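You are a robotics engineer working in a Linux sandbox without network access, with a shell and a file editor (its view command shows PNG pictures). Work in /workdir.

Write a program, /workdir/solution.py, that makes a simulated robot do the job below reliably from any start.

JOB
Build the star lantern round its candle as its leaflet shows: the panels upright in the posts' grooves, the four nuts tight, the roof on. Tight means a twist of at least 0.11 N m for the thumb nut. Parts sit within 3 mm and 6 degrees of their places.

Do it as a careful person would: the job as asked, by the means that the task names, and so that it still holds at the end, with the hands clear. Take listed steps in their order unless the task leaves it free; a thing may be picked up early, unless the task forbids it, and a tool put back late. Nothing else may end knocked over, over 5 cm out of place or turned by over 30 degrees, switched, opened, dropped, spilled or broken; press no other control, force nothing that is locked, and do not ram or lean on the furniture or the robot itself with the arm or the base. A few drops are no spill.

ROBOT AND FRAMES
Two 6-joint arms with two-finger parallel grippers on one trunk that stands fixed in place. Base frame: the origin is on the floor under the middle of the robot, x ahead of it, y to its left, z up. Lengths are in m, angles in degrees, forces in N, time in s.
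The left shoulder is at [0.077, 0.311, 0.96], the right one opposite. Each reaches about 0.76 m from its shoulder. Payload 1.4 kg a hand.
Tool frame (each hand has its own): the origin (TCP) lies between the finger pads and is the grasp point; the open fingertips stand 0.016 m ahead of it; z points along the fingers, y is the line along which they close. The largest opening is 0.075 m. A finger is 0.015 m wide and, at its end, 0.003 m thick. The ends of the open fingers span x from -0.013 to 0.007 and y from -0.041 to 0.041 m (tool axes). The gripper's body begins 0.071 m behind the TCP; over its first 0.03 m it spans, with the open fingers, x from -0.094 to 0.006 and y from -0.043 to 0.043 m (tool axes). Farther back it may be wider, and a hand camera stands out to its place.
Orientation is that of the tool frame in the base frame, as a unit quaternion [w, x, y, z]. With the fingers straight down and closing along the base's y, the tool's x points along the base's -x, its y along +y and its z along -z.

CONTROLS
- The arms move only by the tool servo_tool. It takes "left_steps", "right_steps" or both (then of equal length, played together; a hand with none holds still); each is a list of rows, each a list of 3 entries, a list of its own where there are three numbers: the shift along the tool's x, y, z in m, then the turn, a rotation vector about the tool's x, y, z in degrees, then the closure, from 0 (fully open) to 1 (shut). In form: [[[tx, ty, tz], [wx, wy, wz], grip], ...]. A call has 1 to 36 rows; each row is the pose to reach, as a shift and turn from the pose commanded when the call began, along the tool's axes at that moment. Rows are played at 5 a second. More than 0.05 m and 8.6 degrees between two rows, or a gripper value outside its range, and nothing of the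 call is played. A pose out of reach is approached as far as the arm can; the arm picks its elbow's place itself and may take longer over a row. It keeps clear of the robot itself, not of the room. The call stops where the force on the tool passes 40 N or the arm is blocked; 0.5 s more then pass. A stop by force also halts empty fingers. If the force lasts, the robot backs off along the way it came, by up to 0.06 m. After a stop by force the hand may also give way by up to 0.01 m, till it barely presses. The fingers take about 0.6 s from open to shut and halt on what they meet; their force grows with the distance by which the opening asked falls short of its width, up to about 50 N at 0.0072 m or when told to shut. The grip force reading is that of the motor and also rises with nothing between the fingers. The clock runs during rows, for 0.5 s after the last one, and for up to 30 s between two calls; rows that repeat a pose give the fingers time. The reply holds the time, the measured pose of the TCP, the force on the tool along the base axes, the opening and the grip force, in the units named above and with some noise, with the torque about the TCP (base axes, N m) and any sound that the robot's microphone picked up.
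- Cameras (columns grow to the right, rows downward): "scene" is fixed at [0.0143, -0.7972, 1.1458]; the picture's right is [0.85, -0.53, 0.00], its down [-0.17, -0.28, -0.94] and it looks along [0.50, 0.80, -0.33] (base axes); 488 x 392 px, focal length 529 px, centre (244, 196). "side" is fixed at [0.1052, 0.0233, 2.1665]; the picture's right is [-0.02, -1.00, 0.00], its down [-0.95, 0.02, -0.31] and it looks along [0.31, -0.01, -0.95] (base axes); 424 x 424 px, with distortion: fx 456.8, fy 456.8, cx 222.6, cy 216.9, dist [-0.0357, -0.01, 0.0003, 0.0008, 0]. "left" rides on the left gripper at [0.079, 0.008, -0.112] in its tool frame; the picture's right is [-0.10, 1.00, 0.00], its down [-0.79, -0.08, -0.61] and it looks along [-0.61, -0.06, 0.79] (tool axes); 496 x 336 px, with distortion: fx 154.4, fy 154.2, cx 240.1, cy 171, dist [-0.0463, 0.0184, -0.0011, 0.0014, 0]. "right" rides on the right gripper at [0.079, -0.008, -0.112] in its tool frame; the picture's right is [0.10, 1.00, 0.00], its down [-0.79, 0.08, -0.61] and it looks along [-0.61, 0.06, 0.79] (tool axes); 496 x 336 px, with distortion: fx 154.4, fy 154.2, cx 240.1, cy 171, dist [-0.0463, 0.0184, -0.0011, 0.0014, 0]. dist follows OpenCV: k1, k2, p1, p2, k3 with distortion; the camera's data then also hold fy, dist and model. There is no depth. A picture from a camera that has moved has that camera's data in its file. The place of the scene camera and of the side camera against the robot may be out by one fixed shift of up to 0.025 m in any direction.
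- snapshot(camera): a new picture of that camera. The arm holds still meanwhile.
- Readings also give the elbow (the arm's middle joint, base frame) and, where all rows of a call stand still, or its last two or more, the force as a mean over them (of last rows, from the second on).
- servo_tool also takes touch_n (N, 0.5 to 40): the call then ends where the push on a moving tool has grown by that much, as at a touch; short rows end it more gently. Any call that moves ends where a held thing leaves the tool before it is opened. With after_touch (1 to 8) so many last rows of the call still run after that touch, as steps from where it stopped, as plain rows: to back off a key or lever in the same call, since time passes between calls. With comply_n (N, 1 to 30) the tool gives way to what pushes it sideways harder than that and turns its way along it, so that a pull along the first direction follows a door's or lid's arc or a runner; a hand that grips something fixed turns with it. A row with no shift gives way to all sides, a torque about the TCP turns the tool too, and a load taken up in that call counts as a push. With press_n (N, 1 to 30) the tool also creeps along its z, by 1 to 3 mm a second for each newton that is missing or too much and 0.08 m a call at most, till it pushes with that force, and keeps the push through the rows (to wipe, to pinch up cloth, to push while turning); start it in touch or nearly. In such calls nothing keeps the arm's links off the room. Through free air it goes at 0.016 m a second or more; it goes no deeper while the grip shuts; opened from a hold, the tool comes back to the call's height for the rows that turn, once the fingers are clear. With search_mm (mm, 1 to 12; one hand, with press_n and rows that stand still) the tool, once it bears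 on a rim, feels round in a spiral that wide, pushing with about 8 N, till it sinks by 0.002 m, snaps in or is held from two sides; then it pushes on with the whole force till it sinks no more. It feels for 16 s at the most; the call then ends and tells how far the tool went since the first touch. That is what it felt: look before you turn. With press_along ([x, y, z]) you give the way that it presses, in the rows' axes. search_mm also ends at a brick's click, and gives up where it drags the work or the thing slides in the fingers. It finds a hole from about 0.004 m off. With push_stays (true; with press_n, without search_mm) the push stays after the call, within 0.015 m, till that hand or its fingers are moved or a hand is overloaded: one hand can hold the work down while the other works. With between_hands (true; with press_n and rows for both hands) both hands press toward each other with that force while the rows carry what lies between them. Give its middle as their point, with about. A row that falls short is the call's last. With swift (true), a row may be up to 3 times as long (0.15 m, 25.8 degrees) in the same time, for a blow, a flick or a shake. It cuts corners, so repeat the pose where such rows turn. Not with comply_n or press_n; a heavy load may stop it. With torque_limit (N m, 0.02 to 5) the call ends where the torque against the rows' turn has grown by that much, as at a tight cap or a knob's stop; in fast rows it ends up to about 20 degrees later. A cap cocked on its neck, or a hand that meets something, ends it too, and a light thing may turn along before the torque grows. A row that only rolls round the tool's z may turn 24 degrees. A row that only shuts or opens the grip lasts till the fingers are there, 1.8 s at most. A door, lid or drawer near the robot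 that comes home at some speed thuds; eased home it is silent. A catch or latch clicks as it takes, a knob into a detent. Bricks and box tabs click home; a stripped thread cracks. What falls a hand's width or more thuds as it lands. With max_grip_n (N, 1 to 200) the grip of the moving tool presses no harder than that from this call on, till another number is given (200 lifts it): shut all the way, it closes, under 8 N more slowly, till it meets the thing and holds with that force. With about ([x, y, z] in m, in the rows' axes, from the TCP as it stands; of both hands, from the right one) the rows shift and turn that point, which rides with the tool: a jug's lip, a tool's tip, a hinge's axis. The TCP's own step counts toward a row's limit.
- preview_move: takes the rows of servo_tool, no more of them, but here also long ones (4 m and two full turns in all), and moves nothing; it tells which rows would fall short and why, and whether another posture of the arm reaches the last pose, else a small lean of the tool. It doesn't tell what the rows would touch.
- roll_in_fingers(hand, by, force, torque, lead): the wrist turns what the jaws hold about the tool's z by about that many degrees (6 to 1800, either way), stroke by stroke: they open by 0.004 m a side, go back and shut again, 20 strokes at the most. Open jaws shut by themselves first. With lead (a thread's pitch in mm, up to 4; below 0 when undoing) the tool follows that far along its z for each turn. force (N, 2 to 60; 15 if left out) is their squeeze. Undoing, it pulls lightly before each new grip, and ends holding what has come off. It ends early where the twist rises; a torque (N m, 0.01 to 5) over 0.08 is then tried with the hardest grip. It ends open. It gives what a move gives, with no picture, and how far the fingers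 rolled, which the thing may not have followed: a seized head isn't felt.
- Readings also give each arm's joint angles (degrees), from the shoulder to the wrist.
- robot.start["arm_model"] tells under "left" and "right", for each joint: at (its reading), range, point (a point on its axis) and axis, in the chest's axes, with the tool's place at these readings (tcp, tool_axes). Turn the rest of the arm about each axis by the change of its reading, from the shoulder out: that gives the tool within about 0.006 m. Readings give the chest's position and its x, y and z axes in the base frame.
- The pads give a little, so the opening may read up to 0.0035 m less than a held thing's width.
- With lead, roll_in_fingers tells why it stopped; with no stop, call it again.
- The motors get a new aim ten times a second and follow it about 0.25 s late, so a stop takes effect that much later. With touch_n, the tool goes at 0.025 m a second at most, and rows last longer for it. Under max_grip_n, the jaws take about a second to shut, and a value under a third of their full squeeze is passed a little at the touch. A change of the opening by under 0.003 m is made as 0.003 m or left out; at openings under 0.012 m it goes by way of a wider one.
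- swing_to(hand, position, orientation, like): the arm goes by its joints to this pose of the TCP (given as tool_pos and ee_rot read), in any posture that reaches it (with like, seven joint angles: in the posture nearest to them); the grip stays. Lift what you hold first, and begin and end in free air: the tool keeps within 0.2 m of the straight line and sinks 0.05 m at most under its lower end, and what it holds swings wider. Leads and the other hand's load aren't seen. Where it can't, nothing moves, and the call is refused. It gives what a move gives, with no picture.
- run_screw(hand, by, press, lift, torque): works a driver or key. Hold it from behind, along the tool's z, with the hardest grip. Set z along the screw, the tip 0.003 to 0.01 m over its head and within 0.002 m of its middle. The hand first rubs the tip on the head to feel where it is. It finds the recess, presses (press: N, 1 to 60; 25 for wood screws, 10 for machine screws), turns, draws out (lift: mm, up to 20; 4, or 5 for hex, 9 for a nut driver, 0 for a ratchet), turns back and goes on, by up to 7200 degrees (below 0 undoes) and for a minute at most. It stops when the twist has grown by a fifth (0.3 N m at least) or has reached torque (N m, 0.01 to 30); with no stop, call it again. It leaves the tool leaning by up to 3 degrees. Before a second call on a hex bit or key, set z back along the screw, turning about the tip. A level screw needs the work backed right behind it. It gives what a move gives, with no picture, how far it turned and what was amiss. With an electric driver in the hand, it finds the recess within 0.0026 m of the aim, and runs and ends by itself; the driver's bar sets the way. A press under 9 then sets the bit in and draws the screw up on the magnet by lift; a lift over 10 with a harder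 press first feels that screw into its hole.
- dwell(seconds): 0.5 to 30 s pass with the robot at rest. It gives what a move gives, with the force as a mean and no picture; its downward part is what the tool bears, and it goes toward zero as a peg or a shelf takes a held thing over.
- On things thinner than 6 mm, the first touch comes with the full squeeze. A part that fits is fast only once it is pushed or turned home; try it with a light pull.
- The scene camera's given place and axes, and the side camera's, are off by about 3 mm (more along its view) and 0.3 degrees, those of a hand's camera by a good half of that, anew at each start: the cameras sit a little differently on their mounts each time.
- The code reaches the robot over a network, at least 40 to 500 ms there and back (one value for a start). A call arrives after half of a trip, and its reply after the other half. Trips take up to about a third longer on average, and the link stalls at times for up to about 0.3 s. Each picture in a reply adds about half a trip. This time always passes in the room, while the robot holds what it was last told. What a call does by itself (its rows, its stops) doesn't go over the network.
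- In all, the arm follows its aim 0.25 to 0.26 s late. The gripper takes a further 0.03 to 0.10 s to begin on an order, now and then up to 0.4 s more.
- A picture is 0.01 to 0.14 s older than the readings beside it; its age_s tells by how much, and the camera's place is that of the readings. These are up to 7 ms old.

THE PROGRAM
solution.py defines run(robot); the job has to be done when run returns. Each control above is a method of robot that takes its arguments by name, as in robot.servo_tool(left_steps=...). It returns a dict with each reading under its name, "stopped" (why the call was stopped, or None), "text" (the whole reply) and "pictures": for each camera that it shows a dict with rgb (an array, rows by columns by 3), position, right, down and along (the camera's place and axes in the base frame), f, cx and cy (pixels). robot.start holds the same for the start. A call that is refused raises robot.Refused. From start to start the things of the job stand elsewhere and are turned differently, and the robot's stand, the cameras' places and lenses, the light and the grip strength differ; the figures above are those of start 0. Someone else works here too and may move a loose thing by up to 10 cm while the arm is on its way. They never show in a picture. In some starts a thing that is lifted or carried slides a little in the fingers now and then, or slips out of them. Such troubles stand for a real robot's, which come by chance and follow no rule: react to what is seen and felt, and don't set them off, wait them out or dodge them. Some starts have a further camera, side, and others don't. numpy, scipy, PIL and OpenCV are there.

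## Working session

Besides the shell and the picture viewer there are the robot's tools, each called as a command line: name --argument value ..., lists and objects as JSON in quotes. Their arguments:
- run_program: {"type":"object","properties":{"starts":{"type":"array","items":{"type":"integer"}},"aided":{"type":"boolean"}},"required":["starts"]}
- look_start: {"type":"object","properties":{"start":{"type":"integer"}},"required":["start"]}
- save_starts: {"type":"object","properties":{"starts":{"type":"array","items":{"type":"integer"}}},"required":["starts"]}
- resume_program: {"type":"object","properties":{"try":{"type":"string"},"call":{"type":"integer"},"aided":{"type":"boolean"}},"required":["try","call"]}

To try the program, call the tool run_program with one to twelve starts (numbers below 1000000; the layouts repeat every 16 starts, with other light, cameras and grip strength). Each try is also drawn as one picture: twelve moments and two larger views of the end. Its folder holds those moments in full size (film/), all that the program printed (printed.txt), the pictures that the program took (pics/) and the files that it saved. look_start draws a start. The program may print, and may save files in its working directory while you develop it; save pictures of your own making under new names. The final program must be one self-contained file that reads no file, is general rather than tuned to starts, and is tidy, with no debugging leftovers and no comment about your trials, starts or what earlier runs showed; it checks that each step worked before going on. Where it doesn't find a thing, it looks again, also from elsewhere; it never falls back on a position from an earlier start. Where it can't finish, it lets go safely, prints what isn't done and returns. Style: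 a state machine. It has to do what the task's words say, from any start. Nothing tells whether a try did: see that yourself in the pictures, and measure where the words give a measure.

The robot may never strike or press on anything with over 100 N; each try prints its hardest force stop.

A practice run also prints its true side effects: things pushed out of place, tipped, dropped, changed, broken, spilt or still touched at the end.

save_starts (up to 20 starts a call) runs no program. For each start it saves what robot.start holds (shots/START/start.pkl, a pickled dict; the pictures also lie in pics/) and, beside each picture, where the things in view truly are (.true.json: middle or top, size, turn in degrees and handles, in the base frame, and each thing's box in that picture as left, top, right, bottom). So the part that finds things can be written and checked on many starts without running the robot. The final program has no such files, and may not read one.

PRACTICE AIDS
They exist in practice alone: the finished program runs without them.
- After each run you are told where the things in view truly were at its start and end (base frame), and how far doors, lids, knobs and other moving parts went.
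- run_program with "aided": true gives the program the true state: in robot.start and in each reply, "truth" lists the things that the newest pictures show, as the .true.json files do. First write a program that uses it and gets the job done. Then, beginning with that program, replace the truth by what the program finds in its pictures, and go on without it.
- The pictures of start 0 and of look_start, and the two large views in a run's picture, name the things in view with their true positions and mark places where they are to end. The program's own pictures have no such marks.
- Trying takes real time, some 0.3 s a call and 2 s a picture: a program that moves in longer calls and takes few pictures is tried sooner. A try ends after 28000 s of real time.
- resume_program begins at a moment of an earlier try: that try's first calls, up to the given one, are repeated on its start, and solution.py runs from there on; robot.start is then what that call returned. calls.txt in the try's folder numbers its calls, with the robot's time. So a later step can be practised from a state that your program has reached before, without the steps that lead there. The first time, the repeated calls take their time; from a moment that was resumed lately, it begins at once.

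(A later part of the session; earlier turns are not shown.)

```bash
cd /workdir; cat src/h_plan.py
```

```text
# ---------------------------------------------------------------- grasps and places

def hold(point, turns, width, ahead, cost=0, slants=(0,), tilts=range(-180, 180, 6)):
    """Ways to pinch a point of a part, in mm and degrees.

    The closing line turns about the part's axis, the fingers tilt about that line and may meet
    the part at a slant. The point lies so far ahead of the TCP.
    """
    rows = []
    for turn, tilt, slant in itertools.product(turns, tilts, slants):
        held = pose(np.array(point) * MM, rot_z(turn * DEG) @ rot_y((180 - tilt) * DEG))
        back = pose((MM, 0, -ahead * MM))
        rows.append((held @ pose(R=rot_x(slant * DEG)) @ back, held @ back, width * MM,
                     cost + min((tilt / 30) ** 2, 3) + (slant / 5) ** 2, ahead * MM))
    return rows


class Grasps:
    """All ways to hold one kind of part: the tool's poses in the part's frame, the widths and the costs."""

    def __init__(self, *holds):
        self.taken, self.held, self.width, self.cost, self.ahead = map(np.array, zip(*sum(holds, [])))


ROUND, SQUARE = range(0, 360, 10), range(0, 360, 90)
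GRASPS = {
    "base": Grasps(*(hold((x, y, 99), range(0, 360, 20), 4, 3, tilts=range(-60, 61, 10)) for x, y in rect(ROD, ROD))),
    "cup": Grasps(hold((0, 0, 13), ROUND, 39.6, 11), hold((0, 0, 8), ROUND, 39.6, 11, 1)),
    "candle": Grasps(hold((0, 0, 32), ROUND, 34, 7), hold((0, 0, 22), ROUND, 34, 7, 1)),
    "post": Grasps(hold((0, 0, 73), SQUARE, 19.8, 5), hold((0, 0, 73), SQUARE, 19.8, 10, 1),
                   hold((0, 0, 73), SQUARE, 19.8, 13, 2)),
    "panel": Grasps(hold((0, 0, 72), (0, 180), 4, 8, slants=range(-6, 7, 3)), hold((0, 0, 73), (90, 270), 72, 12, 3),
                    hold((0, 0, 70), (90, 270), 72, 19, 8, tilts=(-54, -45, -36, 36, 45, 54))),
    "frame": Grasps(*(hold(rot_z(turn * DEG) @ [x, 42.15, 4], (turn, turn + 180), 35.7, 8, abs(x) / 8)
                      for turn in SQUARE for x in (-10, 0, 10))),
    "nut": Grasps(hold((0, 0, 7), ROUND, 16.6, 11), hold((0, 0, 8), ROUND, 16.6, 13, 1),
                  hold((0, 0, 10), ROUND, 16.6, 13.5, 3), hold((0, 0, 10), ROUND, 16.6, 13.5, slants=(-20, 20), tilts=(0,))),
    "roof": Grasps(hold((0, 0, 38), ROUND, 16, 11))}

# Per kind: its foot over the base's foot when seated, how far it slides in, and the height it comes down from.
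FRAME_FLOOR = SOCKET_FLOOR + POST_HEIGHT
SEATING = {kind: np.array(heights) * MM for kind, heights in {
    "cup": (RECESS_FLOOR, PLATE - RECESS_FLOOR, 108), "candle": (RECESS_FLOOR + CUP_FLOOR, 16 - CUP_FLOOR, 106),
    "post": (SOCKET_FLOOR, ROD_TOP - SOCKET_FLOOR, 110), "panel": (PLATE, FRAME_FLOOR - PLATE, 108),
    "frame": (FRAME_FLOOR, ROD_TOP - FRAME_FLOOR, 27), "nut": (ROD_TOP - 4.7, 4.7, 15),
    "roof": (FRAME_FLOOR + FRAME_HEIGHT - 7, 7, 30)}.items()}
# How far a part that could not be stood up all the way may lean when let go, and still settle on its foot.
LEANS = {"cup": 35, "candle": 15, "nut": 25, "roof": 25}
BACK, SPARES = 0.045, (6 * MM, 3.5 * MM)


class Goal:
    """A pose for a part: on the mat, or in one of the base's numbered seats.

    The part comes down to it from the height rise, and slides into it from the height entry.
    """

    def __init__(self, carrier, local, cost=0.0, seat=None, entry=0.0, rise=0.015):
        self.carrier, self.local, self.cost, self.seat, self.entry, self.rise = carrier, local, cost, seat, entry, rise

    @property
    def T(self):
        return self.carrier.T @ self.local


class Grooves(Goal):
    """A panel's seat, which lies as the two posts stand."""

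    def __init__(self, base, one, other, turn):
        entry, rise = SEATING["panel"][1:]
        super().__init__(base, pose(-UP * entry, rot_z(turn * DEG)), 0.0, one.seat, entry, rise)
        self.one, self.other = one, other

    @property
    def T(self):
        a, b = apply(self.one.T, np.array([7, 0, POST_HEIGHT]) * MM), apply(self.other.T, np.array([0, 7, POST_HEIGHT]) * MM)
        across = unit(np.cross(UP, b - a))
        return pose((a + b) / 2, np.c_[np.cross(across, UP), across, UP]) @ self.local


def seats(world, kind):
    """The free seats for a kind, each with every turn that fits."""
    taken = [thing.seat for thing in world.parts(kind)]
    at, count, turns = {"post": ((-ROD, -ROD), 4, [0]), "nut": ((-ROD, -ROD), 4, ROUND),
                        "panel": ((0, -ROD), 4, (0, 180)), "frame": ((0, 0), 1, SQUARE),
                        "roof": ((0, 0), 1, SQUARE)}.get(kind, ((0, 0), 1, range(0, 360, 5)))
    foot, way_in = np.r_[np.array(at) * MM, SEATING[kind][0]], SEATING[kind][1:]
    if kind in ("candle", "roof"):
        under = [thing for thing in world.parts("cup" if kind == "candle" else "frame") if thing.seat == 0]
        return [Goal(thing, pose(foot - UP * SEATING[thing.kind][0], rot_z(turn * DEG)), 0.0, 0, *way_in)
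                for thing in under for turn in turns]
    if kind == "panel":
        posts = {post.seat: post for post in world.parts("post")}
        return [Grooves(world.base, posts[k], posts[(k + 1) % 4], turn) for k in range(4) if k not in taken for turn in turns]
    return [Goal(world.base, pose(R=rot_z(k * np.pi / 2)) @ pose(foot, rot_z(turn * DEG)), 0.0, k, *way_in)
            for k in range(count) if k not in taken for turn in turns]


def spot_grid(step):
    x, y = np.meshgrid(*(np.arange(-half, half + 1, step) * MM for half in MAT_HALF))
    return np.c_[x.ravel(), y.ravel(), np.zeros(x.size)]


def spans(world, spots):
    """How far points on the mat are from the left and from the right arm's upright axis."""
    return [np.linalg.norm((apply(world.mat.T, spots) - arm.shoulder[:3, 3])[:, :2], axis=1) for arm in world.arms]


def outline_on_mat(world, thing):
    return apply(inv(world.mat.T) @ thing.T, thing.shape.wire[::3])[:, :2]


def work_spot(world):
    """A better place for the base, if there is one, and the small parts that lie in the way there."""
    others = [(thing, outline_on_mat(world, thing)) for thing in world.parts() if not thing.rides(world.base)]

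    def rate(spots, R):
        left, right = spans(world, spots)
        cost = ((left - 0.375) / np.where(left > 0.375, 0.028, 0.05)) ** 2 + (np.maximum(right - 0.47, 0) / 0.045) ** 2
        rods = np.c_[rect(ROD, ROD), np.zeros(4)] * MM @ R.T
        farthest = np.max([np.min(spans(world, spots + rod), axis=0) for rod in rods], axis=0)
        cost += (np.maximum(farthest - 0.443, 0) / 0.006) ** 2
        cost[(np.abs(spots[:, :2]) + 0.06 * np.abs(R[0]).sum() > np.array(MAT_HALF) * MM + 3 * MM).any(1)] = np.inf
        fair, blocked = np.nonzero(cost < 20)[0], []
        cost[cost >= 20] = np.inf
        for thing, points in others + [(None, STANDS.wire[::3, :2])]:
            gap = np.ones(len(spots))
            gap[fair] = np.abs((points - spots[fair, None, :2]) @ R[:2, :2]).max(2).min(1) - 0.06
            if thing and thing.kind in ("cup", "candle", "nut", "roof"):
                cost += np.where(gap < 0.025, 2, np.maximum(1 - gap / 0.05, 0) * 2)
                blocked.append((thing, gap < 0.025))
            else:
                cost += np.where(gap < 0.015, 100, np.maximum(1 - gap / 0.07, 0) ** 2 * 8)
        k = cost.argmin()
        return Goal(world.mat, pose(spots[k], R), cost[k]), [thing for thing, near in blocked if near[k]]

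    here = rate(world.base.local[None, :3, 3], world.base.local[:3, :3])[0]
    best = min((rate(spot_grid(6), rot_z(yaw * DEG)) for yaw in range(-45, 45, 15)), key=lambda entry: entry[0].cost)
    return best if best[0].cost + 2.5 + 8 * world.base.plans < here.cost else (None, [])


def rests(world, thing, rest, site):
    """Free places on the mat, near the left arm, to put a part down at. The base is to stand at site.

    A part that lies is easiest to stand up when it lies across the arm's way.
    """
    spots, shape = spot_grid(15), thing.shape
    size = np.linalg.norm(((shape.tips - shape.centre) @ rest.T)[:, :2], axis=1).max()
    points = [outline_on_mat(world, other) for other in world.parts() if other is not thing]
    points = np.vstack(points + [STANDS.wire[:, :2], apply(site, SHAPES["base"].skin[:, :3])[:, :2]])
    room = np.linalg.norm(points - spots[:, None, :2], axis=2).min(1) - size
    cost = (np.maximum(spans(world, spots)[0] - 0.4, 0) / 0.05) ** 2 + np.maximum(1 - room / 0.06, 0) ** 2 * 6
    cost += 3 * np.linalg.norm(spots - apply(inv(world.mat.T), thing.middle), axis=1)
    cost[(room < 0.018) | (np.abs(spots[:, :2]) + size + 6 * MM > np.array(MAT_HALF) * MM).any(1)] = np.inf
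    goals = []
    while len(goals) < 14 * 24 and np.isfinite(cost.min()):
        k = cost.argmin()
        T = world.dropped(thing.kind, rest, spots[k])
        outward = unit(spots[k] - apply(inv(world.mat.T), world.arms[0].shoulder[:3, 3]) * [1, 1, 0])
        for turn in range(0, 360, 15):
            local = pose(spots[k], rot_z(turn * DEG)) @ shifted(T, -spots[k])
            goals.append(Goal(world.mat, local, cost[k] + 8 * (local[:3, 2] @ outward) ** 2))
        cost[np.linalg.norm(spots - spots[k], axis=1) < 0.04] = np.inf
    return goals


class Move:
    """A plan to take a part, lift it by lift, and let it go at the height stop over a goal."""

    def __init__(self, world, arm, thing, k, goal):
        self.world, self.arm, self.thing, self.goal = world, arm, thing, goal
        grasps = GRASPS[thing.kind]
        self.taken, self.held, self.width = grasps.taken[k], grasps.held[k], grasps.width[k]
        self.pinch = np.array([-MM, 0, grasps.ahead[k]])
        racked = thing.kind == "panel" and thing.T[2, 2] > 0.9
        self.lift = 0.02 if racked else 0.015
        self.source = Goal(world.mat, inv(world.mat.T) @ thing.T, 1.0, None, 13 * MM * racked, self.lift + 3 * MM)
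        on_base = apply(inv(world.base.T) @ thing.T, thing.shape.tips)
        if thing is not world.base and (np.abs(on_base[:, :2]).max(1) < 0.062).any():
            self.lift, self.source.cost = max(self.lift, (ROD_TOP + 10) * MM - on_base[:, 2].min()), np.inf
        self.stop, self.opening, self.parting, self.retreat = 0.0, None, None, None
        self.eyes, self.given_up, self.near, self.pressed, self.ceiling = [arm], [], False, False, 0.0
        self.turned, self.slack_tries = 0.0, 0

    def opened(self, spare):
        return float(np.clip(self.width + 2 * spare, 0.014, 0.075))

    def crowding(self, space, poses, opening, load=False):
        """A cost for the nearness of things along the tool's way; infinite where it would touch."""
        cost = 0
        for q in self.arm.solve(np.array(poses)):
            if np.isnan(q[0]):
                return np.inf
            bodies = self.arm.bodies(q, opening)
            gaps = space.gaps([(self.thing.shape, bodies[0][1] @ inv(self.held))] if load else bodies, 0.007)
            if gaps.min() < (-1 if load else 0.9) * MM:
                return np.inf
            cost += (np.maximum(1 - gaps / 0.007, 0) ** 2).sum()
        return 3 * cost / len(poses)

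    def rate_taking(self, space, without):
        """Chooses the opening. The second space lacks the part itself."""
        T = self.thing.T @ self.taken
        way = [shifted(T, -T[:3, 2] * back) for back in np.linspace(0, BACK, 4)]
        cost, self.opening = min((self.crowding(space, way, self.opened(spare)) + k, self.opened(spare))
                                 for k, spare in enumerate(SPARES))
        return cost if np.isinf(cost) else cost + self.crowding(without, [shifted(T, UP * self.lift)], self.width)

    def rate_placing(self, without):
        """Chooses where and how to let go, and how to leave."""
        kind, seated = self.thing.kind, self.goal.seat is not None
        self.parting, self.stop, rise = self.opened(3 * MM), 0.0, self.goal.rise
        if kind == "panel" and seated and self.width > 0.05:
            fingertips = apply(self.held, corners((-5 * MM, 0, 0.016), (7 * MM, 0, 0.016)))
            self.stop = (ROD_TOP + 3 - PLATE) * MM - fingertips[:, 2].min()
        T = shifted(self.goal.T @ self.held, UP * self.stop)
        way = [shifted(T, UP * high) for high in np.linspace(0, rise - self.stop, int(rise / 0.016) + 2)]
        cost = self.crowding(without, way, self.width)
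        if not seated and np.isfinite(cost):
            cost += self.crowding(without, way[-1:], self.width, load=True)
        if np.isinf(cost):
            return cost
        placed = Space(self.world, self.arm, [self.thing], alone=True, more=[(self.thing.shape, self.goal.T)])
        far = 0.1 if kind in ("cup", "candle") and seated else 0.04
        ways = [-T[:3, 2] * far, UP * far]
        costs = [self.crowding(placed, [shifted(T, d * part) for part in np.linspace(0, 1, 6)], self.parting) for d in ways]
        self.retreat = ways[int(np.argmin(costs))]
        return cost + min(costs)


def effort(arm, poses, high):
    """A cost for the postures at the tool's poses, by so much higher and drawn back; NaN out of reach."""
    raised, backed = poses.copy(), poses.copy()
    raised[..., 2, 3] += high
    backed[..., :3, 3] -= BACK * poses[..., :3, 2]
    cost = strain(arm.solve(np.array([poses, raised, backed]))).max(0)
    return np.where(poses[..., 2, 2] < -0.2, cost + 1.5 * (1 + poses[..., 2, 2]), np.nan)


def plan_move(world, thing, goals):
    """The cheapest Move by which either arm takes a part to one of the goals, or None."""
    grasps, options, lift = GRASPS[thing.kind], [], Move(world, None, thing, 0, None).lift
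    ends, extras = np.array([goal.T for goal in goals]), np.array([goal.cost for goal in goals])
    for arm in world.arms:
        first = grasps.cost + effort(arm, thing.T @ grasps.taken, lift)
        for R in thing.shunned:
            first += 3 * (np.einsum("nij,ij->n", thing.T[:3, :3] @ grasps.taken[:, :3, :3], R) > 2.85)
        for k in np.argsort(first)[:min(np.isfinite(first).sum(), 400)]:
            total = first[k] + effort(arm, ends @ grasps.held[k], goals[0].rise) + extras
            options += [(total[j], arm, k, j) for j in np.nonzero(np.isfinite(total))[0]]
    spaces = {arm: (Space(world, arm, alone=True), Space(world, arm, [thing], alone=True)) for arm in world.arms}
    least, best, takings, placings = np.inf, None, {}, {}
    for cost, arm, k, j in sorted(options, key=lambda option: option[0]):
        if cost + 1 > least or len(takings) + len(placings) > (300 if best else 2500):
            break
        if (arm, k) not in takings:
            move = Move(world, arm, thing, k, goals[j])
            takings[arm, k] = move.rate_taking(*spaces[arm]), move.opening
        if np.isinf(takings[arm, k][0]):
            continue
        place = arm, (ends[j] @ grasps.held[k] / MM).round().astype(int).tobytes(), grasps.width[k]
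        if place not in placings:
            placings[place] = Move(world, arm, thing, k, goals[j]).rate_placing(spaces[arm][1])
        if cost + takings[arm, k][0] + placings[place] < least:
            least, best = cost + takings[arm, k][0] + placings[place], Move(world, arm, thing, k, goals[j])
            best.opening = takings[arm, k][1]
    if best:
        best.rate_placing(spaces[best.arm][1])
    return best


def plan_placing(move, goals):
    """Gives a move the cheapest of the goals that suits how its part is held now. Tells whether there is one."""
    arm, former, move.held = move.arm, move.goal, inv(move.thing.local)
    space, now = Space(move.world, arm, [move.thing], alone=True), arm.tool()
    costs = np.array([goal.cost + effort(arm, goal.T @ move.held, goal.rise)
                      + norm(offset(now, goal.T @ move.held) * [9, 9, 0, 1, 1, 1]) for goal in goals])
    for k in np.argsort(costs)[:min(np.isfinite(costs).sum(), 300)]:
        move.goal = goals[k]
        if np.isfinite(move.rate_placing(space)):
            return True
    move.goal = former
    return False


def plan_press(world, thing, point, depth):
    """An arm, and its tool's pose, whose shut fingers touch a point of a part and can push it down; or None."""
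    options = []
    for arm, tilt, roll in itertools.product(world.arms, (0, 12, 24), range(-90, 91, 30)):
        heading = np.arctan2(*(point - arm.shoulder[:3, 3])[1::-1])
        T = tool_pose(point, heading, tilt * DEG, roll * DEG) @ pose((-MM, 0, -0.016))
        qs = arm.solve(np.array([shifted(T, UP * high) for high in (-depth, 0, 0.03)]))
        if not np.isnan(qs).any():
            options.append((strain(qs).max() + tilt / 10, arm, T, qs))
    for _, arm, T, qs in sorted(options, key=lambda option: option[0]):
        space = Space(world, arm, [thing], alone=True)
        if all(space.gaps(arm.bodies(q, 0), 3 * MM).min() > 2 * MM for q in qs):
            return arm, T
    return None
```

```bash
cd /workdir; cat src/g_space.py src/i_rig.py
```

```text
# ---------------------------------------------------------------- free space

class Trouble(Exception):
    """A step that did not go as planned."""


class Space:
    """What one arm has to keep clear of, as the world stands."""

    def __init__(self, world, arm, skip=(), alone=False, more=()):
        self.arm, mat = arm, world.mat.T
        self.load = [(thing.shape, inv(arm.tool()) @ thing.T) for thing in world.riders(arm)]
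        self.solids = [(thing.shape, thing.T, 0) for thing in world.parts()
                       if not thing.rides(arm) and thing not in skip]
        self.solids += [(shape, mat, 0) for shape in (world.mat.shape, STANDS, TABLE_TOP, *world.veils)]
        self.solids += [(*body, 0) for body in more]
        self.solids += [(ROOM, mat, 0.012), (PLATFORM, np.eye(4), 0.012)]
        if not alone:
            self.solids += [(shape, T, 0.02) for shape, T in world.other(arm).bodies()]
        self.backs = np.array([inv(T) for _, T, _ in self.solids])
        self.boxes = np.array([[shape.low - grow, shape.high + grow] for shape, _, grow in self.solids])

    def gaps(self, bodies, enough):
        """The clearances, where less than enough, between posed shapes and the solids."""
        found = []
        for body, B in bodies:
            centres = self.backs[:, :3] @ B @ np.r_[body.centre, 1]
            apart = np.linalg.norm(centres - np.clip(centres, self.boxes[:, 0], self.boxes[:, 1]), axis=1)
            for k in np.nonzero(apart < body.radius + enough)[0]:
                shape, T, grow = self.solids[k]
                found.append(gap_between(shape, T, body, B, enough + grow) - grow)
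        return np.array(found + [enough])

    def gap(self, q, enough):
        """The clearance of the arm, with what it holds, at the readings q."""
        bodies = self.arm.bodies(q)
        return self.gaps(bodies + [(shape, bodies[0][1] @ T) for shape, T in self.load], enough).min()

    def branches(self, root, tree):
        """Ways on from a posture: straight up or back, by the shoulder, up to parking height, then by chance."""
        T, rng = self.arm.tool(root[0][0]), np.random.default_rng(0)
        moves = self.arm.solve(np.array([shifted(T, d) for d in (0.04 * UP, -0.05 * T[:3, 2], 0.09 * UP)]))
        lifts = [np.clip(root[0][0] + high * np.array([0, -1, 0, 0.4, 0, 0]) * DEG, *LIMITS.T) for high in (7, 14, 24)]
        for q in sorted((q for q in [*moves, *lifts] if not np.isnan(q[0])), key=lambda q: swept(q, root[0][0])):
            yield root, q
        for way, gap in tree[::-1]:
            yield (way, gap), np.r_[way[-1][0], PARKED[1:4], way[-1][4:]]
        for _ in range(60):
            way, gap = tree[rng.integers(len(tree))]
            yield (way, gap), self.arm.solve(shifted(self.arm.tool(way[-1]), rng.normal((-0.015, 0, 0.025), 0.035)))

    def free(self, a, b, first, last):
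        """Whether the way from a to b keeps a clearance that starts at first and ends at last."""
        length = swept(a, b)
        u = np.linspace(0, 1, int(length / 0.012) + 2)
        grown = 0.15 * np.maximum(length * u - 0.02, 0)
        needs = np.minimum(np.minimum(first + grown, last + grown[::-1]), MARGIN)
        return all(self.gap(a + u[k] * (b - a), MARGIN) >= needs[k] for k in np.argsort(np.arange(len(u)) * 0.618 % 1))

    def route(self, start, end):
        """The corners of a free way between two postures, or None. Ways grow from both ends till they meet."""
        trees = [[([q], self.gap(q, MARGIN) - 1.5 * MM)] for q in (start, end)]
        (_, first), (_, last) = trees[0][0], trees[1][0]
        if last < -4 * MM:
            return None
        if self.free(start, end, first, last):
            return [end]
        for growths in zip(*(self.branches(tree[0], tree) for tree in trees)):
            for side, ((way, before), q) in enumerate(growths):
                gap = -1 if np.isnan(q[0]) else self.gap(q, MARGIN) - 1.5 * MM
                if gap < min(before, 0.01) or not self.free(way[-1], q, before, gap):
                    continue
                trees[side].append((way + [q], gap))
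                for other, there in trees[1 - side][:7] + trees[1 - side][7:][-4:]:
                    if self.free(q, other[-1], gap, there):
                        return (way + [q] + other[::-1])[::1 - 2 * side][1:]
        return None


MARGIN = 0.018
PARKED = np.array([0, -10, 95, 70, 0, 0]) * DEG


def swept(a, b):
    """About how far the hand's parts go between two postures."""
    return norm((b - a) * [0.45, 0.45, 0.4, 0.28, 0.2, 0.11])


def strain(q):
    """A cost for postures near a joint's limit, or far from plain."""
    room = np.minimum(q - LIMITS[:, 0], LIMITS[:, 1] - q) / DEG
    return (np.maximum(1 - room / [10, 10, 22, 10, 25, 12], 0) ** 2).sum(-1) * 3 + (q[..., 4] / 0.8) ** 2


def viewpoints(world, arm, points, before=(), busy=(), distance=0.17):
    """Postures that show the points from near by, and from another side than before; best first.

    The posed shapes in busy are where the other arm is going to be.
    """
    middle, space = np.mean(points, axis=0), Space(world, arm)
    heading = np.arctan2(*(middle - arm.shoulder[:3, 3])[1::-1])
    turns = np.array([rot_z(heading) @ rot_y(np.pi - tilt * DEG) @ rot_x(side * DEG) @ rot_z(roll * DEG)
                      for tilt in (0, 18, 36, 54, 72) for side in (-25, 0, 25) for roll in (-90, -45, 0, 45, 90)])
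    sights = unit([(-0.3, 0, 1), (-0.55, -0.6, 1), (-0.55, 0.6, 1), (-0.2, -0.35, 1), (-0.2, 0.35, 1),
                   (0.1, -0.7, 1), (0.1, 0.7, 1), (0.15, 0, 1)])
    ranges = distance * np.array([1, 1.15, 1.35, 1.6, 1.9, 2.3])
    R, sight, far = (np.array(column) for column in zip(*itertools.product(turns, sights, ranges)))
    rays, poses = np.einsum("nij,nj->ni", R, sight), np.tile(np.eye(4), (len(R), 1, 1))
    poses[:, :3, :3], poses[:, :3, 3] = R, middle - rays * far[:, None] - R @ arm.eye()[:3, 3]
    qs, poses = np.vstack([arm.solve(poses), arm.q]), np.vstack([poses, [arm.tool()]])
    eyes = poses @ arm.eye()
    seen = np.einsum("npi,nij->npj", points - eyes[:, None, :3, 3], eyes[:, :3, :3])
    framed = (np.abs(seen[..., :2]) < seen[..., 2:] * [1.4, 0.98]).all((1, 2))
    rays = middle - eyes[:, :3, 3]
    costs = 3 * np.linalg.norm(rays, axis=1) / distance + 3 * (unit(rays)[:, 2] + 0.65) ** 2
    costs += strain(qs) + 0.35 * np.linalg.norm(qs - arm.q, axis=1) + np.where(framed, 0, np.nan)
    costs[-1] -= 0.7
    for eye in before:
        costs += 4 * (unit(rays) @ unit(middle - eye)) ** 4
    order = np.argsort(costs)[:np.isfinite(costs).sum()]
    hand = np.vstack([arm.bodies()[0][0].tips[::7], CAMERA.tips[::3]])
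    hands = np.einsum("nij,pj->npi", poses[order, :3, :3], hand) + poses[order, None, :3, 3]
    free = np.ones(len(order), bool)
    for shape, T, grow in space.solids + [(*body, 0.013) for body in busy]:
        local = apply(inv(T), hands)
        near = free[:, None] & ((local > shape.low - grow - 0.022) & (local < shape.high + grow + 0.022)).all(2)
        near[near] = shape.distance(local[near]) < grow + 0.022
        free &= ~near.any(1)
    screens = [(shape, T, grow) for shape, T, grow in world.screens()
               if shape.distance(apply(inv(T), points)).min() > 2 * MM + grow]
    screens += [(shape, T, 3 * MM) for shape, T in (busy[:4] or world.other(arm).bodies())]
    for k in order[free][:500]:
        bodies = arm.bodies(qs[k])
        if (in_sight(eyes[k, :3, 3], points, screens + [(*bodies[0], 2 * MM)]).mean() > 0.6
                and space.gap(qs[k], 0.025) > 0.02
                and all(gap_between(*body, *other, 0.035) >= 0.035 for body in bodies for other in busy)):
            yield qs[k]


# ---------------------------------------------------------------- moving and looking

# A fading shake of the joints frees them of their friction, so that they come to rest on their aim.
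SHAKE = np.array([0.5, 0.6, -0.6, 0.5, 0.3, 0.45]) * DEG
FADE = np.r_[np.linspace(1.4, 0.3, 14), 0]
FULL, GENTLE, UPRIGHT, STILL = np.array([[1] * 6, [0.55, 0.8, 0.8, 0.8, 0.7, 0.8], [0, 0.8, 0.8, 0.8, 0, 0], [0] * 6])
LASTING = np.array([0, 1, 1, 1, 1, 1])


class Stopped(Trouble):
    """The robot ended a motion before its last row."""


class FellShort(Trouble):
    """The arm could not take a pose."""


class Rig:
    """The robot's controls, in terms of true poses. It keeps the world up to date."""

    def __init__(self, robot, world):
        self.robot, self.world = robot, world

    def note(self, reply):
        for arm in self.world.arms:
            arm.read(reply)
        return reply

    def play(self, arm, qs, **options):
        """Commands the postures one by one, allowing for the droop under a load."""
        for first in range(0, len(qs), 36):
            aims = [link_frames(arm.shoulder, q + arm.droop)[-1] for q in qs[first:first + 36]]
            steps = [inv(arm.aim) @ T for T in aims]
            rows = [[D[:3, 3].tolist(), (rot_log(D[:3, :3]) / DEG).tolist(), arm.closure] for D in steps]
            reply = self.note(self.robot.servo_tool(**{arm.name + "_steps": rows}, **options))
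            arm.aim = aims[-1]
            if reply["stopped"] or any("reach" in key for key in reply):
                arm.aim, arm.adrift = read_pose(reply, arm.name), True
                raise Stopped(reply["stopped"]) if reply["stopped"] else FellShort(f"the {arm.name} arm fell short")
            if arm.width and not arm.holds:
                raise Trouble(f"the {arm.name} hand is empty")
        return reply

    def steady(self, arm):
        """After a stop, the pose that the arm is told to keep is not known exactly. This sets it anew."""
        if arm.adrift:
            x, y, z, w = Rotation.from_matrix(arm.aim[:3, :3]).as_quat()
            with contextlib.suppress(self.robot.Refused):
                reply = self.robot.swing_to(hand=arm.name, position=arm.aim[:3, 3].tolist(),
                                            orientation=[w, x, y, z], like=list(arm.joints))
                arm.adrift = bool(self.note(reply)["stopped"])

    @staticmethod
    def commanded(arm):
        return joint_angles(arm.shoulder, arm.aim) - arm.droop

    def aimed(self, arm):
        """The true pose that the tool is told to take."""
        return arm.tool(self.commanded(arm) + arm.errors[PLAY] * LASTING)

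    @staticmethod
    def posture(arm, T):
        q = joint_angles(nudged(arm.shoulder, arm.errors[SHOULDER]), T, arm.errors[LINKS])
        if np.isnan(q).any():
            raise Trouble("out of reach")
        return q - arm.bends(q) - arm.errors[PLAY] * LASTING

    @staticmethod
    def glide(arm, a, b):
        """Postures from one to another that start and end softly."""
        poses = [link_frames(arm.shoulder, q)[-1] for q in np.linspace(a, b, 9)]
        steps = np.array([offset(A, B) for A, B in zip(poses, poses[1:])])
        longest = max(np.linalg.norm(steps[:, :3], axis=1).max() / 0.045, np.linalg.norm(steps[:, 3:], axis=1).max() / 0.14)
        u = np.linspace(0, 1, int(12 * longest * (1.3 if arm.width else 1)) + 3)[1:, None]
        return list(a + u * u * (3 - 2 * u) * (b - a))

    def travel(self, arm, q):
        """Takes a free way to a posture, and tells whether there was one."""
        self.steady(arm)
        if swept(q, self.commanded(arm)) < MM:
            return True
        way = Space(self.world, arm).route(arm.q, q)
        if way is not None:
            self.world.moved(arm)
            self.play(arm, [row for a, b in zip([self.commanded(arm)] + way, way) for row in self.glide(arm, a, b) + [b]])
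        return way is not None

    def line(self, arm, T, shake=STILL, step=5 * MM, fade=True, **options):
        """Goes straight to a pose, shaking the joints by the given shares on the way and at its end."""
        now = self.aimed(arm)
        d = offset(now, T)
        count = int(max(norm(d[:3]), 0.1 * norm(d[3:])) / step) + 1
        qs = [self.posture(arm, nudged(now, d * k / count)) for k in range(1, count + 1)]
        sizes = np.r_[np.ones(max(count - 4, 0)), FADE] if fade and shake.any() else np.r_[np.ones(count), 0]
        qs += qs[-1:] * (len(sizes) - count)
        self.world.moved(arm, np.exp(-swept(qs[-1], arm.q) / 0.15) * np.r_[0.95 * (shake is UPRIGHT), [0.97] * 5])
        self.play(arm, qs + np.outer(sizes * (-1) ** np.arange(len(sizes)), shake * SHAKE), **options)

    def withdraw(self, arm, way):
        """Moves the tool by a shift, or by as much of it as is in reach."""
        for share in (1, 0.7, 0.4, 0.2):
            T = shifted(arm.tool(), share * way)
            if not np.isnan(arm.solve(T)[0]):
                return self.line(arm, T, GENTLE, 6 * MM, fade=False)

    def stir(self, arm, T, radius, depth):
        """Comes to a pose where a part bears on a rim, feels round in circles and twists, and goes on down by depth."""
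        now, k = self.aimed(arm), np.arange(1, 29)
        size = np.interp(k, (1, 5, 13, 21, 28), (0, 0.5, 1, 1, 0))[:, None]
        circles = size * radius * np.c_[np.cos(k * 0.9), np.sin(k * 0.9), np.zeros((len(k), 3)), 22 * np.sin(k * 0.62)]
        bearing = np.interp(k, (0, 4, 20, 25), (0, 0.5 * MM, min(4 * MM, depth), 0))
        way = np.minimum(k / 4, 1)[:, None] * offset(now, T) + circles
        way[:, :3] += np.outer(bearing, arm.downward()) - np.outer(np.interp(k, (20, 25), (0, depth)), UP)
        self.world.moved(arm, 0.97 * LASTING)
        shake = 0.8 * np.minimum(2 * size, 1) * (-1) ** k[:, None] * GENTLE * SHAKE
        self.play(arm, [self.posture(arm, nudged(now, d)) for d in way] + shake)

    def turn(self, arm, path, start, end, step, **options):
        """Follows a path of poses, given by an angle, with a soft start and end."""
        u = np.linspace(0, 1, int(1.5 * abs(end - start) / step) + 3)[1:]
        qs = [self.posture(arm, path(angle)) for angle in start + u * u * (3 - 2 * u) * (end - start)]
        sizes = np.r_[np.ones(len(qs) - 1), 0.7, 0.45, 0.25, 0]
        self.world.moved(arm)
        self.play(arm, qs + qs[-1:] * 3 + np.outer(sizes * (-1) ** np.arange(len(sizes)), GENTLE * SHAKE),
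                  swift=True, **options)

    def twist(self, arm, T):
        """Eases the tool to a pose, and tells the torque about the upright that then bears on it."""
        q = self.posture(arm, T)
        self.world.moved(arm, 0.97 * LASTING)
        reply = self.play(arm, q + np.outer([-0.6, 0.5, -0.4, 0.3, -0.2, 0, 0, 0, 0], GENTLE * SHAKE))
        return reply[arm.name + "_moment"][2]

    def weigh(self, arm, shake, trust):
        """Takes a share of what the joints fall short after a shake in free air as their droop."""
        droop = arm.droop + trust * (self.commanded(arm) - arm.q) * (shake > 0)
        arm.droop = np.clip(droop, -1.8 * DEG, 1.8 * DEG)

    def fingers(self, arm, opening):
        arm.closure, arm.width = 1 - opening / 0.075, 0.0
        self.play(arm, [self.commanded(arm)])

    def grip(self, arm, force):
        arm.closure, arm.width = 1.0, 0.0
        self.play(arm, [self.commanded(arm)] * 2, max_grip_n=force)
        arm.width = max(arm.opening, 0.1 * MM)

    def snap(self, arm):
        return self.world.view(self.robot.snapshot(camera=arm.name)["pictures"][arm.name], arm)

    def look(self, *arms):
        views = [self.snap(arm) for arm in arms]
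        self.world.observe(views)
        return views
```

```bash
cd /workdir; cat src/e_world.py src/f_find.py
```

```text
# ---------------------------------------------------------------- the filter

MAT_DOUBT = spread(15, 2, 5, 0.001)


class Thing:
    """A part, or the mat. Its pose is kept in the frame of what carries it: the mat, a hand or the base."""

    def __init__(self, kind, first):
        self.kind, self.shape = kind, SHAPES[kind]
        self.states = slice(first, first + 6)
        self.local = self.carrier = self.seat = self.move = self.last_seen = self.last_figure = None
        self.done, self.searches, self.plans, self.shunned, self.votes = False, 0, 0, [], np.zeros(4)

    @property
    def known(self):
        return self.local is not None and (not isinstance(self.carrier, Thing) or self.carrier.known)

    @property
    def held(self):
        return isinstance(self.carrier, Arm)

    def rides(self, owner):
        """Whether it is owner, or moves with it."""
        return owner in (self, self.carrier) or (isinstance(self.carrier, Thing) and self.carrier.rides(owner))

    @property
    def middle(self):
        return apply(self.T, self.shape.centre)

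    def parent(self):
        if self.carrier is None:
            return np.eye(4)
        return self.carrier.tool() if self.held else self.carrier.T

    @property
    def T(self):
        return self.parent() @ self.local


class World:
    """A Kalman filter over both arms' errors and the poses of all things."""

    KIT = ["mat", "base", "cup", "candle", "frame", "roof"] + ["post", "panel", "nut"] * 4

    def __init__(self, start):
        n = len(ERROR_SPREAD)
        self.arms = [Arm(name, start, i * n) for i, name in enumerate(HANDS)]
        self.things = [Thing(kind, 2 * n + 6 * i) for i, kind in enumerate(self.KIT)]
        self.mat, self.base = self.things[:2]
        self.veils = []
        self.P = np.diag(np.r_[ERROR_SPREAD, ERROR_SPREAD, np.zeros(6 * len(self.KIT))] ** 2)

    def parts(self, kind=None):
        return [thing for thing in self.things[1:] if thing.known and kind in (None, thing.kind)]

    def riders(self, owner):
        return [thing for thing in self.parts() if thing.rides(owner)]

    def figure(self, thing):
        """The shape of a part together with all that rides on it."""
        riders, shape = self.riders(thing), Shape()
        if len(riders) < 2:
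            return thing.shape
        for rider in riders:
            shape.include(rider.shape, inv(thing.T) @ rider.T)
        return shape.close(40, 1200)

    def other(self, arm):
        return self.arms[arm is self.arms[0]]

    def forget(self, states, deviations):
        self.P[states, :] = self.P[:, states] = 0
        self.P[states, states] = np.diag(np.square(deviations))

    def put(self, thing, T, deviations):
        thing.carrier = None if thing is self.mat else self.mat
        thing.local, thing.votes = inv(thing.parent()) @ T, np.array([1.0, 1.0, 0.0, 0.0])
        self.forget(thing.states, deviations)

    def lose(self, thing):
        """From now on the thing's place is unknown."""
        if thing.known:
            thing.last_seen, thing.last_figure, thing.searches = inv(self.mat.T) @ thing.T, self.figure(thing), 0
        thing.local = thing.carrier = thing.seat = None
        thing.done = False
        self.forget(thing.states, np.zeros(6))

    def loosen(self, thing, deviations, about=None):
        """Adds doubt about a thing's pose; its turns are about a point in its carrier's frame."""
        M = twists(pose(np.zeros(3) if about is None else about - thing.local[:3, 3])) * deviations
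        self.P[thing.states, thing.states] += M @ M.T

    def moved(self, arm, kept=np.zeros(6)):
        """A motion keeps these shares of the play in the joints, and adds a new, unknown one."""
        states = slice(arm.states.start + PLAY.start, arm.states.stop)
        arm.errors[PLAY] *= kept
        self.P[states, :] *= kept[:, None]
        self.P[:, states] *= kept
        self.P[states, states] += np.diag((1 - kept ** 2) * PLAY_SPREAD ** 2)

    def slopes(self, owner, camera=False):
        """The twist of a thing, a tool or its camera for a change of each state."""
        J = np.zeros((6, len(self.P)))
        if isinstance(owner, Arm):
            J[:, owner.states] = owner.slopes(camera)
        elif owner is not None:
            J += self.slopes(owner.carrier)
            J[:, owner.states] = twists(owner.T) @ spun(owner.parent()[:3, :3])
        return J

    def hand_over(self, thing, carrier):
        """From now on the thing moves with carrier."""
        T, J = thing.T, self.slopes(thing)
        thing.carrier = carrier
        thing.local = inv(thing.parent()) @ T
        F = np.eye(len(self.P))
        F[thing.states] = np.linalg.solve(twists(T) @ spun(thing.parent()[:3, :3]), J - self.slopes(carrier))
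        self.P = F @ self.P @ F.T

    def shift_states(self, d):
        for arm in self.arms:
            arm.errors = arm.errors + d[arm.states]
        for thing in self.things:
            if thing.local is not None:
                thing.local = nudged(thing.local, d[thing.states])

    def screens(self, *but):
        """The shapes on the table that may hide a thing."""
        screens = [(thing.shape, thing.T, 0.2 * MM) for thing in self.parts() if thing not in but]
        return screens + [(STANDS, self.mat.T, 0.0), (self.mat.shape, self.mat.T, -2 * MM), (PLATFORM, np.eye(4), 0.01)]

    def ground(self, points):
        """The height of what lies under points in the mat's frame: table, mat, rack, rails, base or frame."""
        x, y = points[..., 0] / MM, points[..., 1] / MM
        on_mat = (np.abs(x) < MAT_HALF[0]) & (np.abs(y) < MAT_HALF[1])
        on_rack = (np.abs(x - 42) < 85) & (np.abs(y - 300) < 47)
        on_rails = (np.abs(x - 70) < 70) & (np.abs(np.abs(y + 290) - 30) < 4)
        heights = np.select([on_rack, on_rails, on_mat], [17 * MM, 9 * MM, 0], TABLE_Z - MAT_Z)
        for kind, top in (("base", PLATE), ("frame", FRAME_HEIGHT)):
            for T in [inv(self.mat.T) @ thing.T for thing in self.parts(kind) if not thing.held]:
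                heights[(np.abs(apply(inv(T), points)[..., :2]) < 60 * MM).all(-1)] = T[2, 3] + top * MM
        return heights

    def dropped(self, kind, R, middle):
        """The pose, in the mat's frame, of a part turned by R and let down with its middle over a point."""
        shape = SHAPES[kind]
        T = pose(np.r_[middle[:2], 0] - R @ shape.centre, R)
        points = apply(T, shape.wire)
        heights = self.ground(points)
        if kind == "panel" and R[2, 2] > 0.9:
            heights = np.minimum(heights, 4 * MM)
        return shifted(T, UP * (heights - points[:, 2]).max())

    def stance(self):
        return [(arm.q, arm.opening) for arm in self.arms]

    def stand(self, stance):
        for arm, (q, opening) in zip(self.arms, stance):
            arm.q, arm.opening = q, opening

    def view(self, picture, arm):
        """A hand camera's picture, with how both arms stand in it."""
        view = View(picture, arm, self.stance())
        self.place_view(view)
        return view

    def fit_mounts(self, views):
        """The cameras' places as read on their tools; a mean, since the tools' readings are rounded."""
        for k, arm in enumerate(self.arms):
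            mounts = [inv(link_frames(arm.shoulder, view.stance[k][0])[-1]) @ view.reading
                      for view in views if view.arm is arm]
            arm.mount = nudged(arm.mount, np.mean([offset(arm.mount, mount) for mount in mounts], axis=0))

    def calibrate(self, views, reach):
        """Goes through earlier views with all the first doubt: all at once, then one by one, as the play differs."""
        now = self.stance()
        for batches, widest in (([views], reach), ([[view] for view in views], 4)):
            learned = np.zeros(len(self.P))
            self.forget(self.mat.states, MAT_DOUBT)
            for arm in self.arms:
                self.forget(arm.states, ERROR_SPREAD)
                learned[arm.states] = (arm.errors - USUAL_ERRORS) * (len(batches) == 1)
            for batch in batches:
                self.observe(batch, widest, learned)
                for arm in self.arms:
                    self.moved(arm)
        self.stand(now)

    def place_view(self, view):
        self.stand(view.stance)
        arm = view.arm
        arm.q = joint_angles(arm.shoulder, view.reading @ inv(arm.mount))
        view.T = arm.tool() @ arm.eye()
        view.screens = [(arm.bodies()[0][0], arm.tool(), 1.5 * MM)]
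        view.screens += [(shape, T, 3 * MM) for shape, T in self.other(arm).bodies()]

    def blur(self, view, thing, J):
        """How far off the thing's corners may appear, in pixels."""
        points = apply(thing.T, corners(thing.shape.low, thing.shape.high))
        C = J @ self.P @ J.T
        moves = [np.c_[np.eye(3), -skew(point)] for point in points]
        return view.focal[0] * np.mean([np.sqrt(np.trace(M @ C @ M.T) / 2) / max(norm(point - view.eye), 0.05)
                                        for M, point in zip(moves, points)])

    def observe(self, views, widest=40, learned=0):
        """Updates the filter by the things' edges in hand cameras' pictures, from coarse to fine.

        The states may have been drawn to the same pictures before, by so much as learned.
        """
        total, slopes, reaches = np.zeros(len(self.P)) + learned, {}, {}
        for view in views:
            self.place_view(view)
            eye = self.slopes(view.arm, camera=True)
            for thing in [self.mat] + self.parts():
                slopes[view, thing] = self.slopes(thing) - eye
                reaches[view, thing] = np.clip(2.5 * self.blur(view, thing, slopes[view, thing]), 3, widest)
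        while reaches:
            found = [(Outline(view, thing.shape, thing.T, view.screens + self.screens(thing), reach),
                      slopes[view, thing], reach) for (view, thing), reach in reaches.items()]
            step = np.zeros(len(total))
            for ease in (2.5, 1.5, 1.0):
                information, pull = np.zeros(self.P.shape), np.zeros(len(total))
                for outline, J, reach in found:
                    if len(outline):
                        A, b = outline.evidence(J @ step, ease * (0.25 + 0.2 * reach))
                        information, pull = information + J.T @ A @ J, pull + J.T @ b
                P = np.linalg.solve(np.eye(len(total)) + self.P @ information, self.P)
                step = P @ (pull + information @ total) - total
            total += step
            self.shift_states(step)
            for view in views:
                self.place_view(view)
            if max(reaches.values()) <= 1.5:
                self.P = (P + P.T) / 2
                break
            reaches = {key: max(reach * 0.65, 1.5) for key, reach in reaches.items()}

    def follow(self, thing, views, deviations):
        """Goes after a part that may have shifted on its carrier, with all that rides on it. Returns its merit."""
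        shape, screens, axes = self.figure(thing), self.screens(*self.riders(thing)), thing.parent()[:3, :3]
        T = refine(views, shape, thing.T, screens, deviations, REACHES, axes)
        here, there = (merit(views, shape, each, screens) for each in (thing.T, T))
        if thing is self.base and not thing.held and max(here.edges, there.edges) < 0.28:
            T = hunt(views, shape, thing.T, screens, 0.048)
            there = merit(views, shape, T, screens)
        shift = spun(axes.T) @ offset(thing.T @ pose(shape.centre), T @ pose(shape.centre))
        surprise = min(norm(shift / np.maximum(deviations, spread(2, 3))) ** 2, 40) / 2
        if there.total < here.total + 0.15 * abs(here.total) + 4 + surprise or there.edges < max(0.2, here.edges):
            return here
        thing.local = inv(thing.parent()) @ T
        self.loosen(thing, deviations / 2, apply(thing.local, shape.centre))
        self.observe(views, 3)
        return there

    def read_grooves(self, post, views):
        """Adds up what the views show of a post's grooves, and turns it to suit. Tells whether it had to."""
        votes = post.votes + sum(groove_votes(view, post.T, self.screens(post)) for view in views)
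        quarters = int(np.argmax(votes + np.roll(votes, -1)))
        post.local, post.votes = post.local @ pose(R=rot_z(quarters * np.pi / 2)), np.roll(votes, -quarters)
        return quarters > 0


# ---------------------------------------------------------------- finding things

CELL = 4 * MM


def grid(low, high):
    return np.stack(np.meshgrid(*(np.arange(a, b, CELL) for a, b in zip(low, high)), [0.0], indexing="ij"), -1)[:, :, 0]


def tone_map(views, masks, points, tone):
    """The chance of a tone at a grid of points, as a mean over the views that see each; and their weight."""
    total, weights = 0, 1e-3
    for view, mask in zip(views, masks):
        uv, good = view.project(points)
        weight = good * pixels(mask, uv) * np.minimum(0.25 / np.linalg.norm(points - view.eye, axis=2), 1) ** 2
        total, weights = total + weight * view.chance(tone, uv), weights + weight
    return (total / weights).astype(np.float32), weights


def find_mat(views):
    """A first, rough pose of the mat: the place where a rectangle of its size covers the most teal."""
    low, high, best = (-0.1, -0.9), (1.1, 0.9), (0, None)
    masks = [view.open_part(view.screens, MAT_Z) * (1 - view.chances[GREY] / np.float32(255)) for view in views]
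    for yaw in np.arange(-20, 21, 2.5) * DEG:
        T = pose((0, 0, MAT_Z), rot_z(yaw))
        teal, weights = tone_map(views, masks, apply(T, grid(low, high)), TEAL)
        vote = ((teal - 0.3) * (weights > 0.01)).astype(np.float32)
        score = cv2.boxFilter(vote, -1, tuple(int(2 * half * MM / CELL) | 1 for half in MAT_HALF[::-1]))
        cell = np.unravel_index(score.argmax(), score.shape)
        if score.max() > max(best[0], 0.1):
            best = score.max(), T @ pose([*(low + CELL * np.array(cell)), 0])
    return best[1]


def rest_table():
    """Per kind the ways it can rest: its turn, the period of its yaw, and the yaw steps worth trying."""
    up, side, over = np.eye(3), rot_x(np.pi / 2), rot_x(np.pi)
    table = {"base": [(up, 90, 9)], "frame": [(up, 90, 9)],
             "panel": [(up, 180, 18), (side, 360, 24)],
             "roof": [(up, 90, 6), (rot_x(124.7 * DEG), 360, 18)],
             "post": [(up, 360, 24), (side, 360, 24), (side @ rot_z(np.pi / 2), 360, 24),
                      (side @ rot_z(np.pi), 360, 24)],
             "candle": [(up, 0, 1), (side, 360, 18)],
             "cup": [(up, 0, 1), (over, 0, 1), (side, 360, 12)],
             "nut": [(up, 0, 1), (side, 360, 12), (over, 0, 1)]}
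    return {kind: [(R, [rot_z(period * DEG * k / steps) @ R for k in range(steps)]) for R, period, steps in rests]
            for kind, rests in table.items()}


RESTS = rest_table()
MAIN_TONE = {"base": BROWN, "frame": BROWN, "panel": BLUE, "roof": RED, "post": WOOD, "candle": WAX,
             "cup": BRASS, "nut": BRASS}
STANDING = {"panel": [(np.array(slot) * MM, rot_z(np.pi / 2)) for slot in RACK_SLOTS],
            "frame": [(np.array(FRAME_STAND) * MM, np.eye(3))]}
FLAT, LOOSE, ANYHOW = spread(3, 8, 0.05, 0.05), spread(3, 8, 0.3, 4), spread(3, 8, 3, 8)


def probes(shape, tone, R):
    """Points within and just beside a shape that is turned by R, from the ground under its middle."""
    skin = shape.skin[shape.skin[:, 6] == tone, :3]
    inside = (skin[::len(skin) // 40] - shape.centre) @ R.T * 0.85
    ring = inside + 9 * MM * np.c_[np.resize(circle(1, n=7), (len(inside), 2)), np.zeros(len(inside))]
    ring = np.vstack([ring, inside + (unit(inside * [1, 1, 0]) * 0.15 * shape.radius + 0.8 * (ring - inside))])
    ring = ring[~shape.blocks(shape.centre + 10 * R[2], ring @ R + shape.centre - 0.1 * R[2], 3 * MM)]
    foot = UP * ((shape.tips - shape.centre) @ R[2]).min()
    return inside - foot, ring - foot


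class Finder:
    """Looks for parts in a set of views. All its poses are in the mat's frame."""

    def __init__(self, world, views):
        self.world, self.views, self.mat = world, views, world.mat.T

    def nearest(self, point, count):
        point = apply(self.mat, point)
        seeing = [view for view in self.views if view.project(point)[1]
                  and in_sight(view.eye, point[None], view.screens)[0]]
        return sorted(seeing, key=lambda view: norm(view.eye - point))[:count]

    def guesses(self, kind, low, high):
        """Places where a part's tone fills its shape and no more, best first, with the turns that may fit."""
        for place, R in STANDING.get(kind, ()):
            if (low < place).all() and (place < high).all():
                yield place, [R]
        shape, tone = SHAPES[kind], MAIN_TONE[kind]
        levels = np.arange(-4, 2 * shape.radius / MM, 7) * MM
        masks = [self.mask(view, tone) for view in self.views]
        floor = grid(low, high)
        if kind not in ("base", "frame"):
            floor[..., 2] = self.world.ground(floor)
        pad, (nx, ny) = int(shape.radius / CELL) + 5, floor.shape[:2]
        volume = np.array([np.pad(tone_map(self.views, masks, apply(self.mat, floor + UP * level), tone)[0], pad)
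                           for level in levels])
        turns, scores = [], []
        for rest, yaws in RESTS[kind]:
            inside, beside = probes(shape, tone, rest)
            for R in yaws:
                means = []
                for points in (inside, beside):
                    cells = np.round((points @ (R @ rest.T).T)[:, :2] / CELL).astype(int) + pad
                    layers = np.abs(points[:, 2:] - levels).argmin(1)
                    means.append(sum(volume[k, i:i + nx, j:j + ny] for (i, j), k in zip(cells, layers)) / len(points))
                turns.append(R)
                scores.append(cv2.dilate(means[0] - 0.7 * means[1], None))
        best = cv2.GaussianBlur(np.max(scores, axis=0), (0, 0), 1)
        for _ in range(6):
            i, j = np.unravel_index(best.argmax(), best.shape)
            if best[i, j] < 0.2:
                return
            here = np.array([score[i, j] for score in scores])
            yield low + CELL * np.array([i, j]), [R for R, score in zip(turns, here) if score > 0.85 * here.max() - 0.04]
            cv2.circle(best, (int(j), int(i)), max(int(0.4 * shape.radius / CELL), 4), 0, -1)

    def mask(self, view, tone):
        """Where a view may show something new. Wood can be told only against the mat."""
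        known = [(thing.shape, thing.T, 1.5 * MM) for thing in self.world.parts()
                 if tone == BROWN or MAIN_TONE[thing.kind] != BROWN]
        mask = view.open_part(view.screens + known, self.mat[2, 3])
        if tone == WOOD:
            mask *= 1 - view.open_part([(SHAPES["mat"], self.mat, -2 * MM)], self.mat[2, 3] - 0.01)
        return mask

    def refine(self, shape, T, deviations, views, reaches):
        return inv(self.mat) @ refine(views, shape, self.mat @ T, self.world.screens(), deviations, reaches)

    def merit(self, shape, T, views):
        """The merits of a pose; one that is not upright has to show more."""
        found = merit(views, shape, self.mat @ T, self.world.screens())
        toppled = int(T[2, 2] < 0.99) + int(T[2, 2] < -0.5)
        return found._replace(total=found.total - (0.08 * abs(found.total) + 2) * toppled)

    def settle(self, kind, middle, turns):
        """The best pose of a part near a point: its merits, the pose, and how free it is to shift and lean."""
        shape, dropped = SHAPES[kind], self.world.dropped
        views = self.nearest(np.r_[middle, 0.01 + self.world.ground(np.r_[middle, 0][None])], 6)
        flat, tried, found = LOOSE if kind == "panel" else FLAT, [], []
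        for R in turns:
            T = self.refine(shape, dropped(kind, R, middle), FLAT, views[:3], (8, 3.5))
            T = dropped(kind, T[:3, :3], apply(T, shape.centre))
            tried.append((self.merit(shape, T, views[:3]).total, T))
        for _, T in sorted(tried, key=lambda entry: -entry[0])[:4]:
            T = self.refine(shape, T, flat, views, (3, 2, 1.5))
            found.append((self.merit(shape, T, views), T, flat))
        best, T, _ = max(found, key=lambda entry: entry[0].total)
        middle, ring = apply(T, shape.centre), np.c_[circle(1), np.zeros(16)]
        under = self.world.ground(middle + 1.2 * shape.radius * ring)
        starts = [T] if best.edges < 0.45 else []
        if np.ptp(under) > 0 and kind != "base" and (best.edges < 0.45 or kind not in ("panel", "frame")):
            slope = unit(np.cross(UP, (under.mean() - under) @ ring))
            starts = [T] + [dropped(kind, rot_exp(slope * lean * DEG) @ R, middle)
                            for lean in (14, 30) for R in (T[:3, :3], rot_z(yaw_of(T)))]
        for start in starts:
            T = self.refine(shape, start, ANYHOW, views, (5, 3, 2, 1.5, 1.5))
            leaning = self.merit(shape, T, views)
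            found.append((leaning._replace(total=leaning.total - 0.06 * abs(best.total) - 2), T, ANYHOW))
        return max(found, key=lambda entry: entry[0].total)

    def find(self, things, low, high, needed):
        """Puts missing things of one kind where the views show them, within a window on the table."""
        world, kind, shape, things = self.world, things[0].kind, things[0].shape, list(things)
        for middle, turns in self.guesses(kind, np.array(low), np.array(high)):
            if any(norm(apply(inv(self.mat), other.middle)[:2] - middle) < 0.013 for other in world.parts()):
                continue
            found, T, doubt = self.settle(kind, middle, turns)
            free = all(gap_between(shape, self.mat @ T, other.shape, other.T, 0) > -3 * MM for other in world.parts())
            if found.edges > 0.15 and found.edges + found.tones > needed and free:
                world.put(things.pop(0), self.mat @ T, doubt / 2)
            if not things:
                return
```

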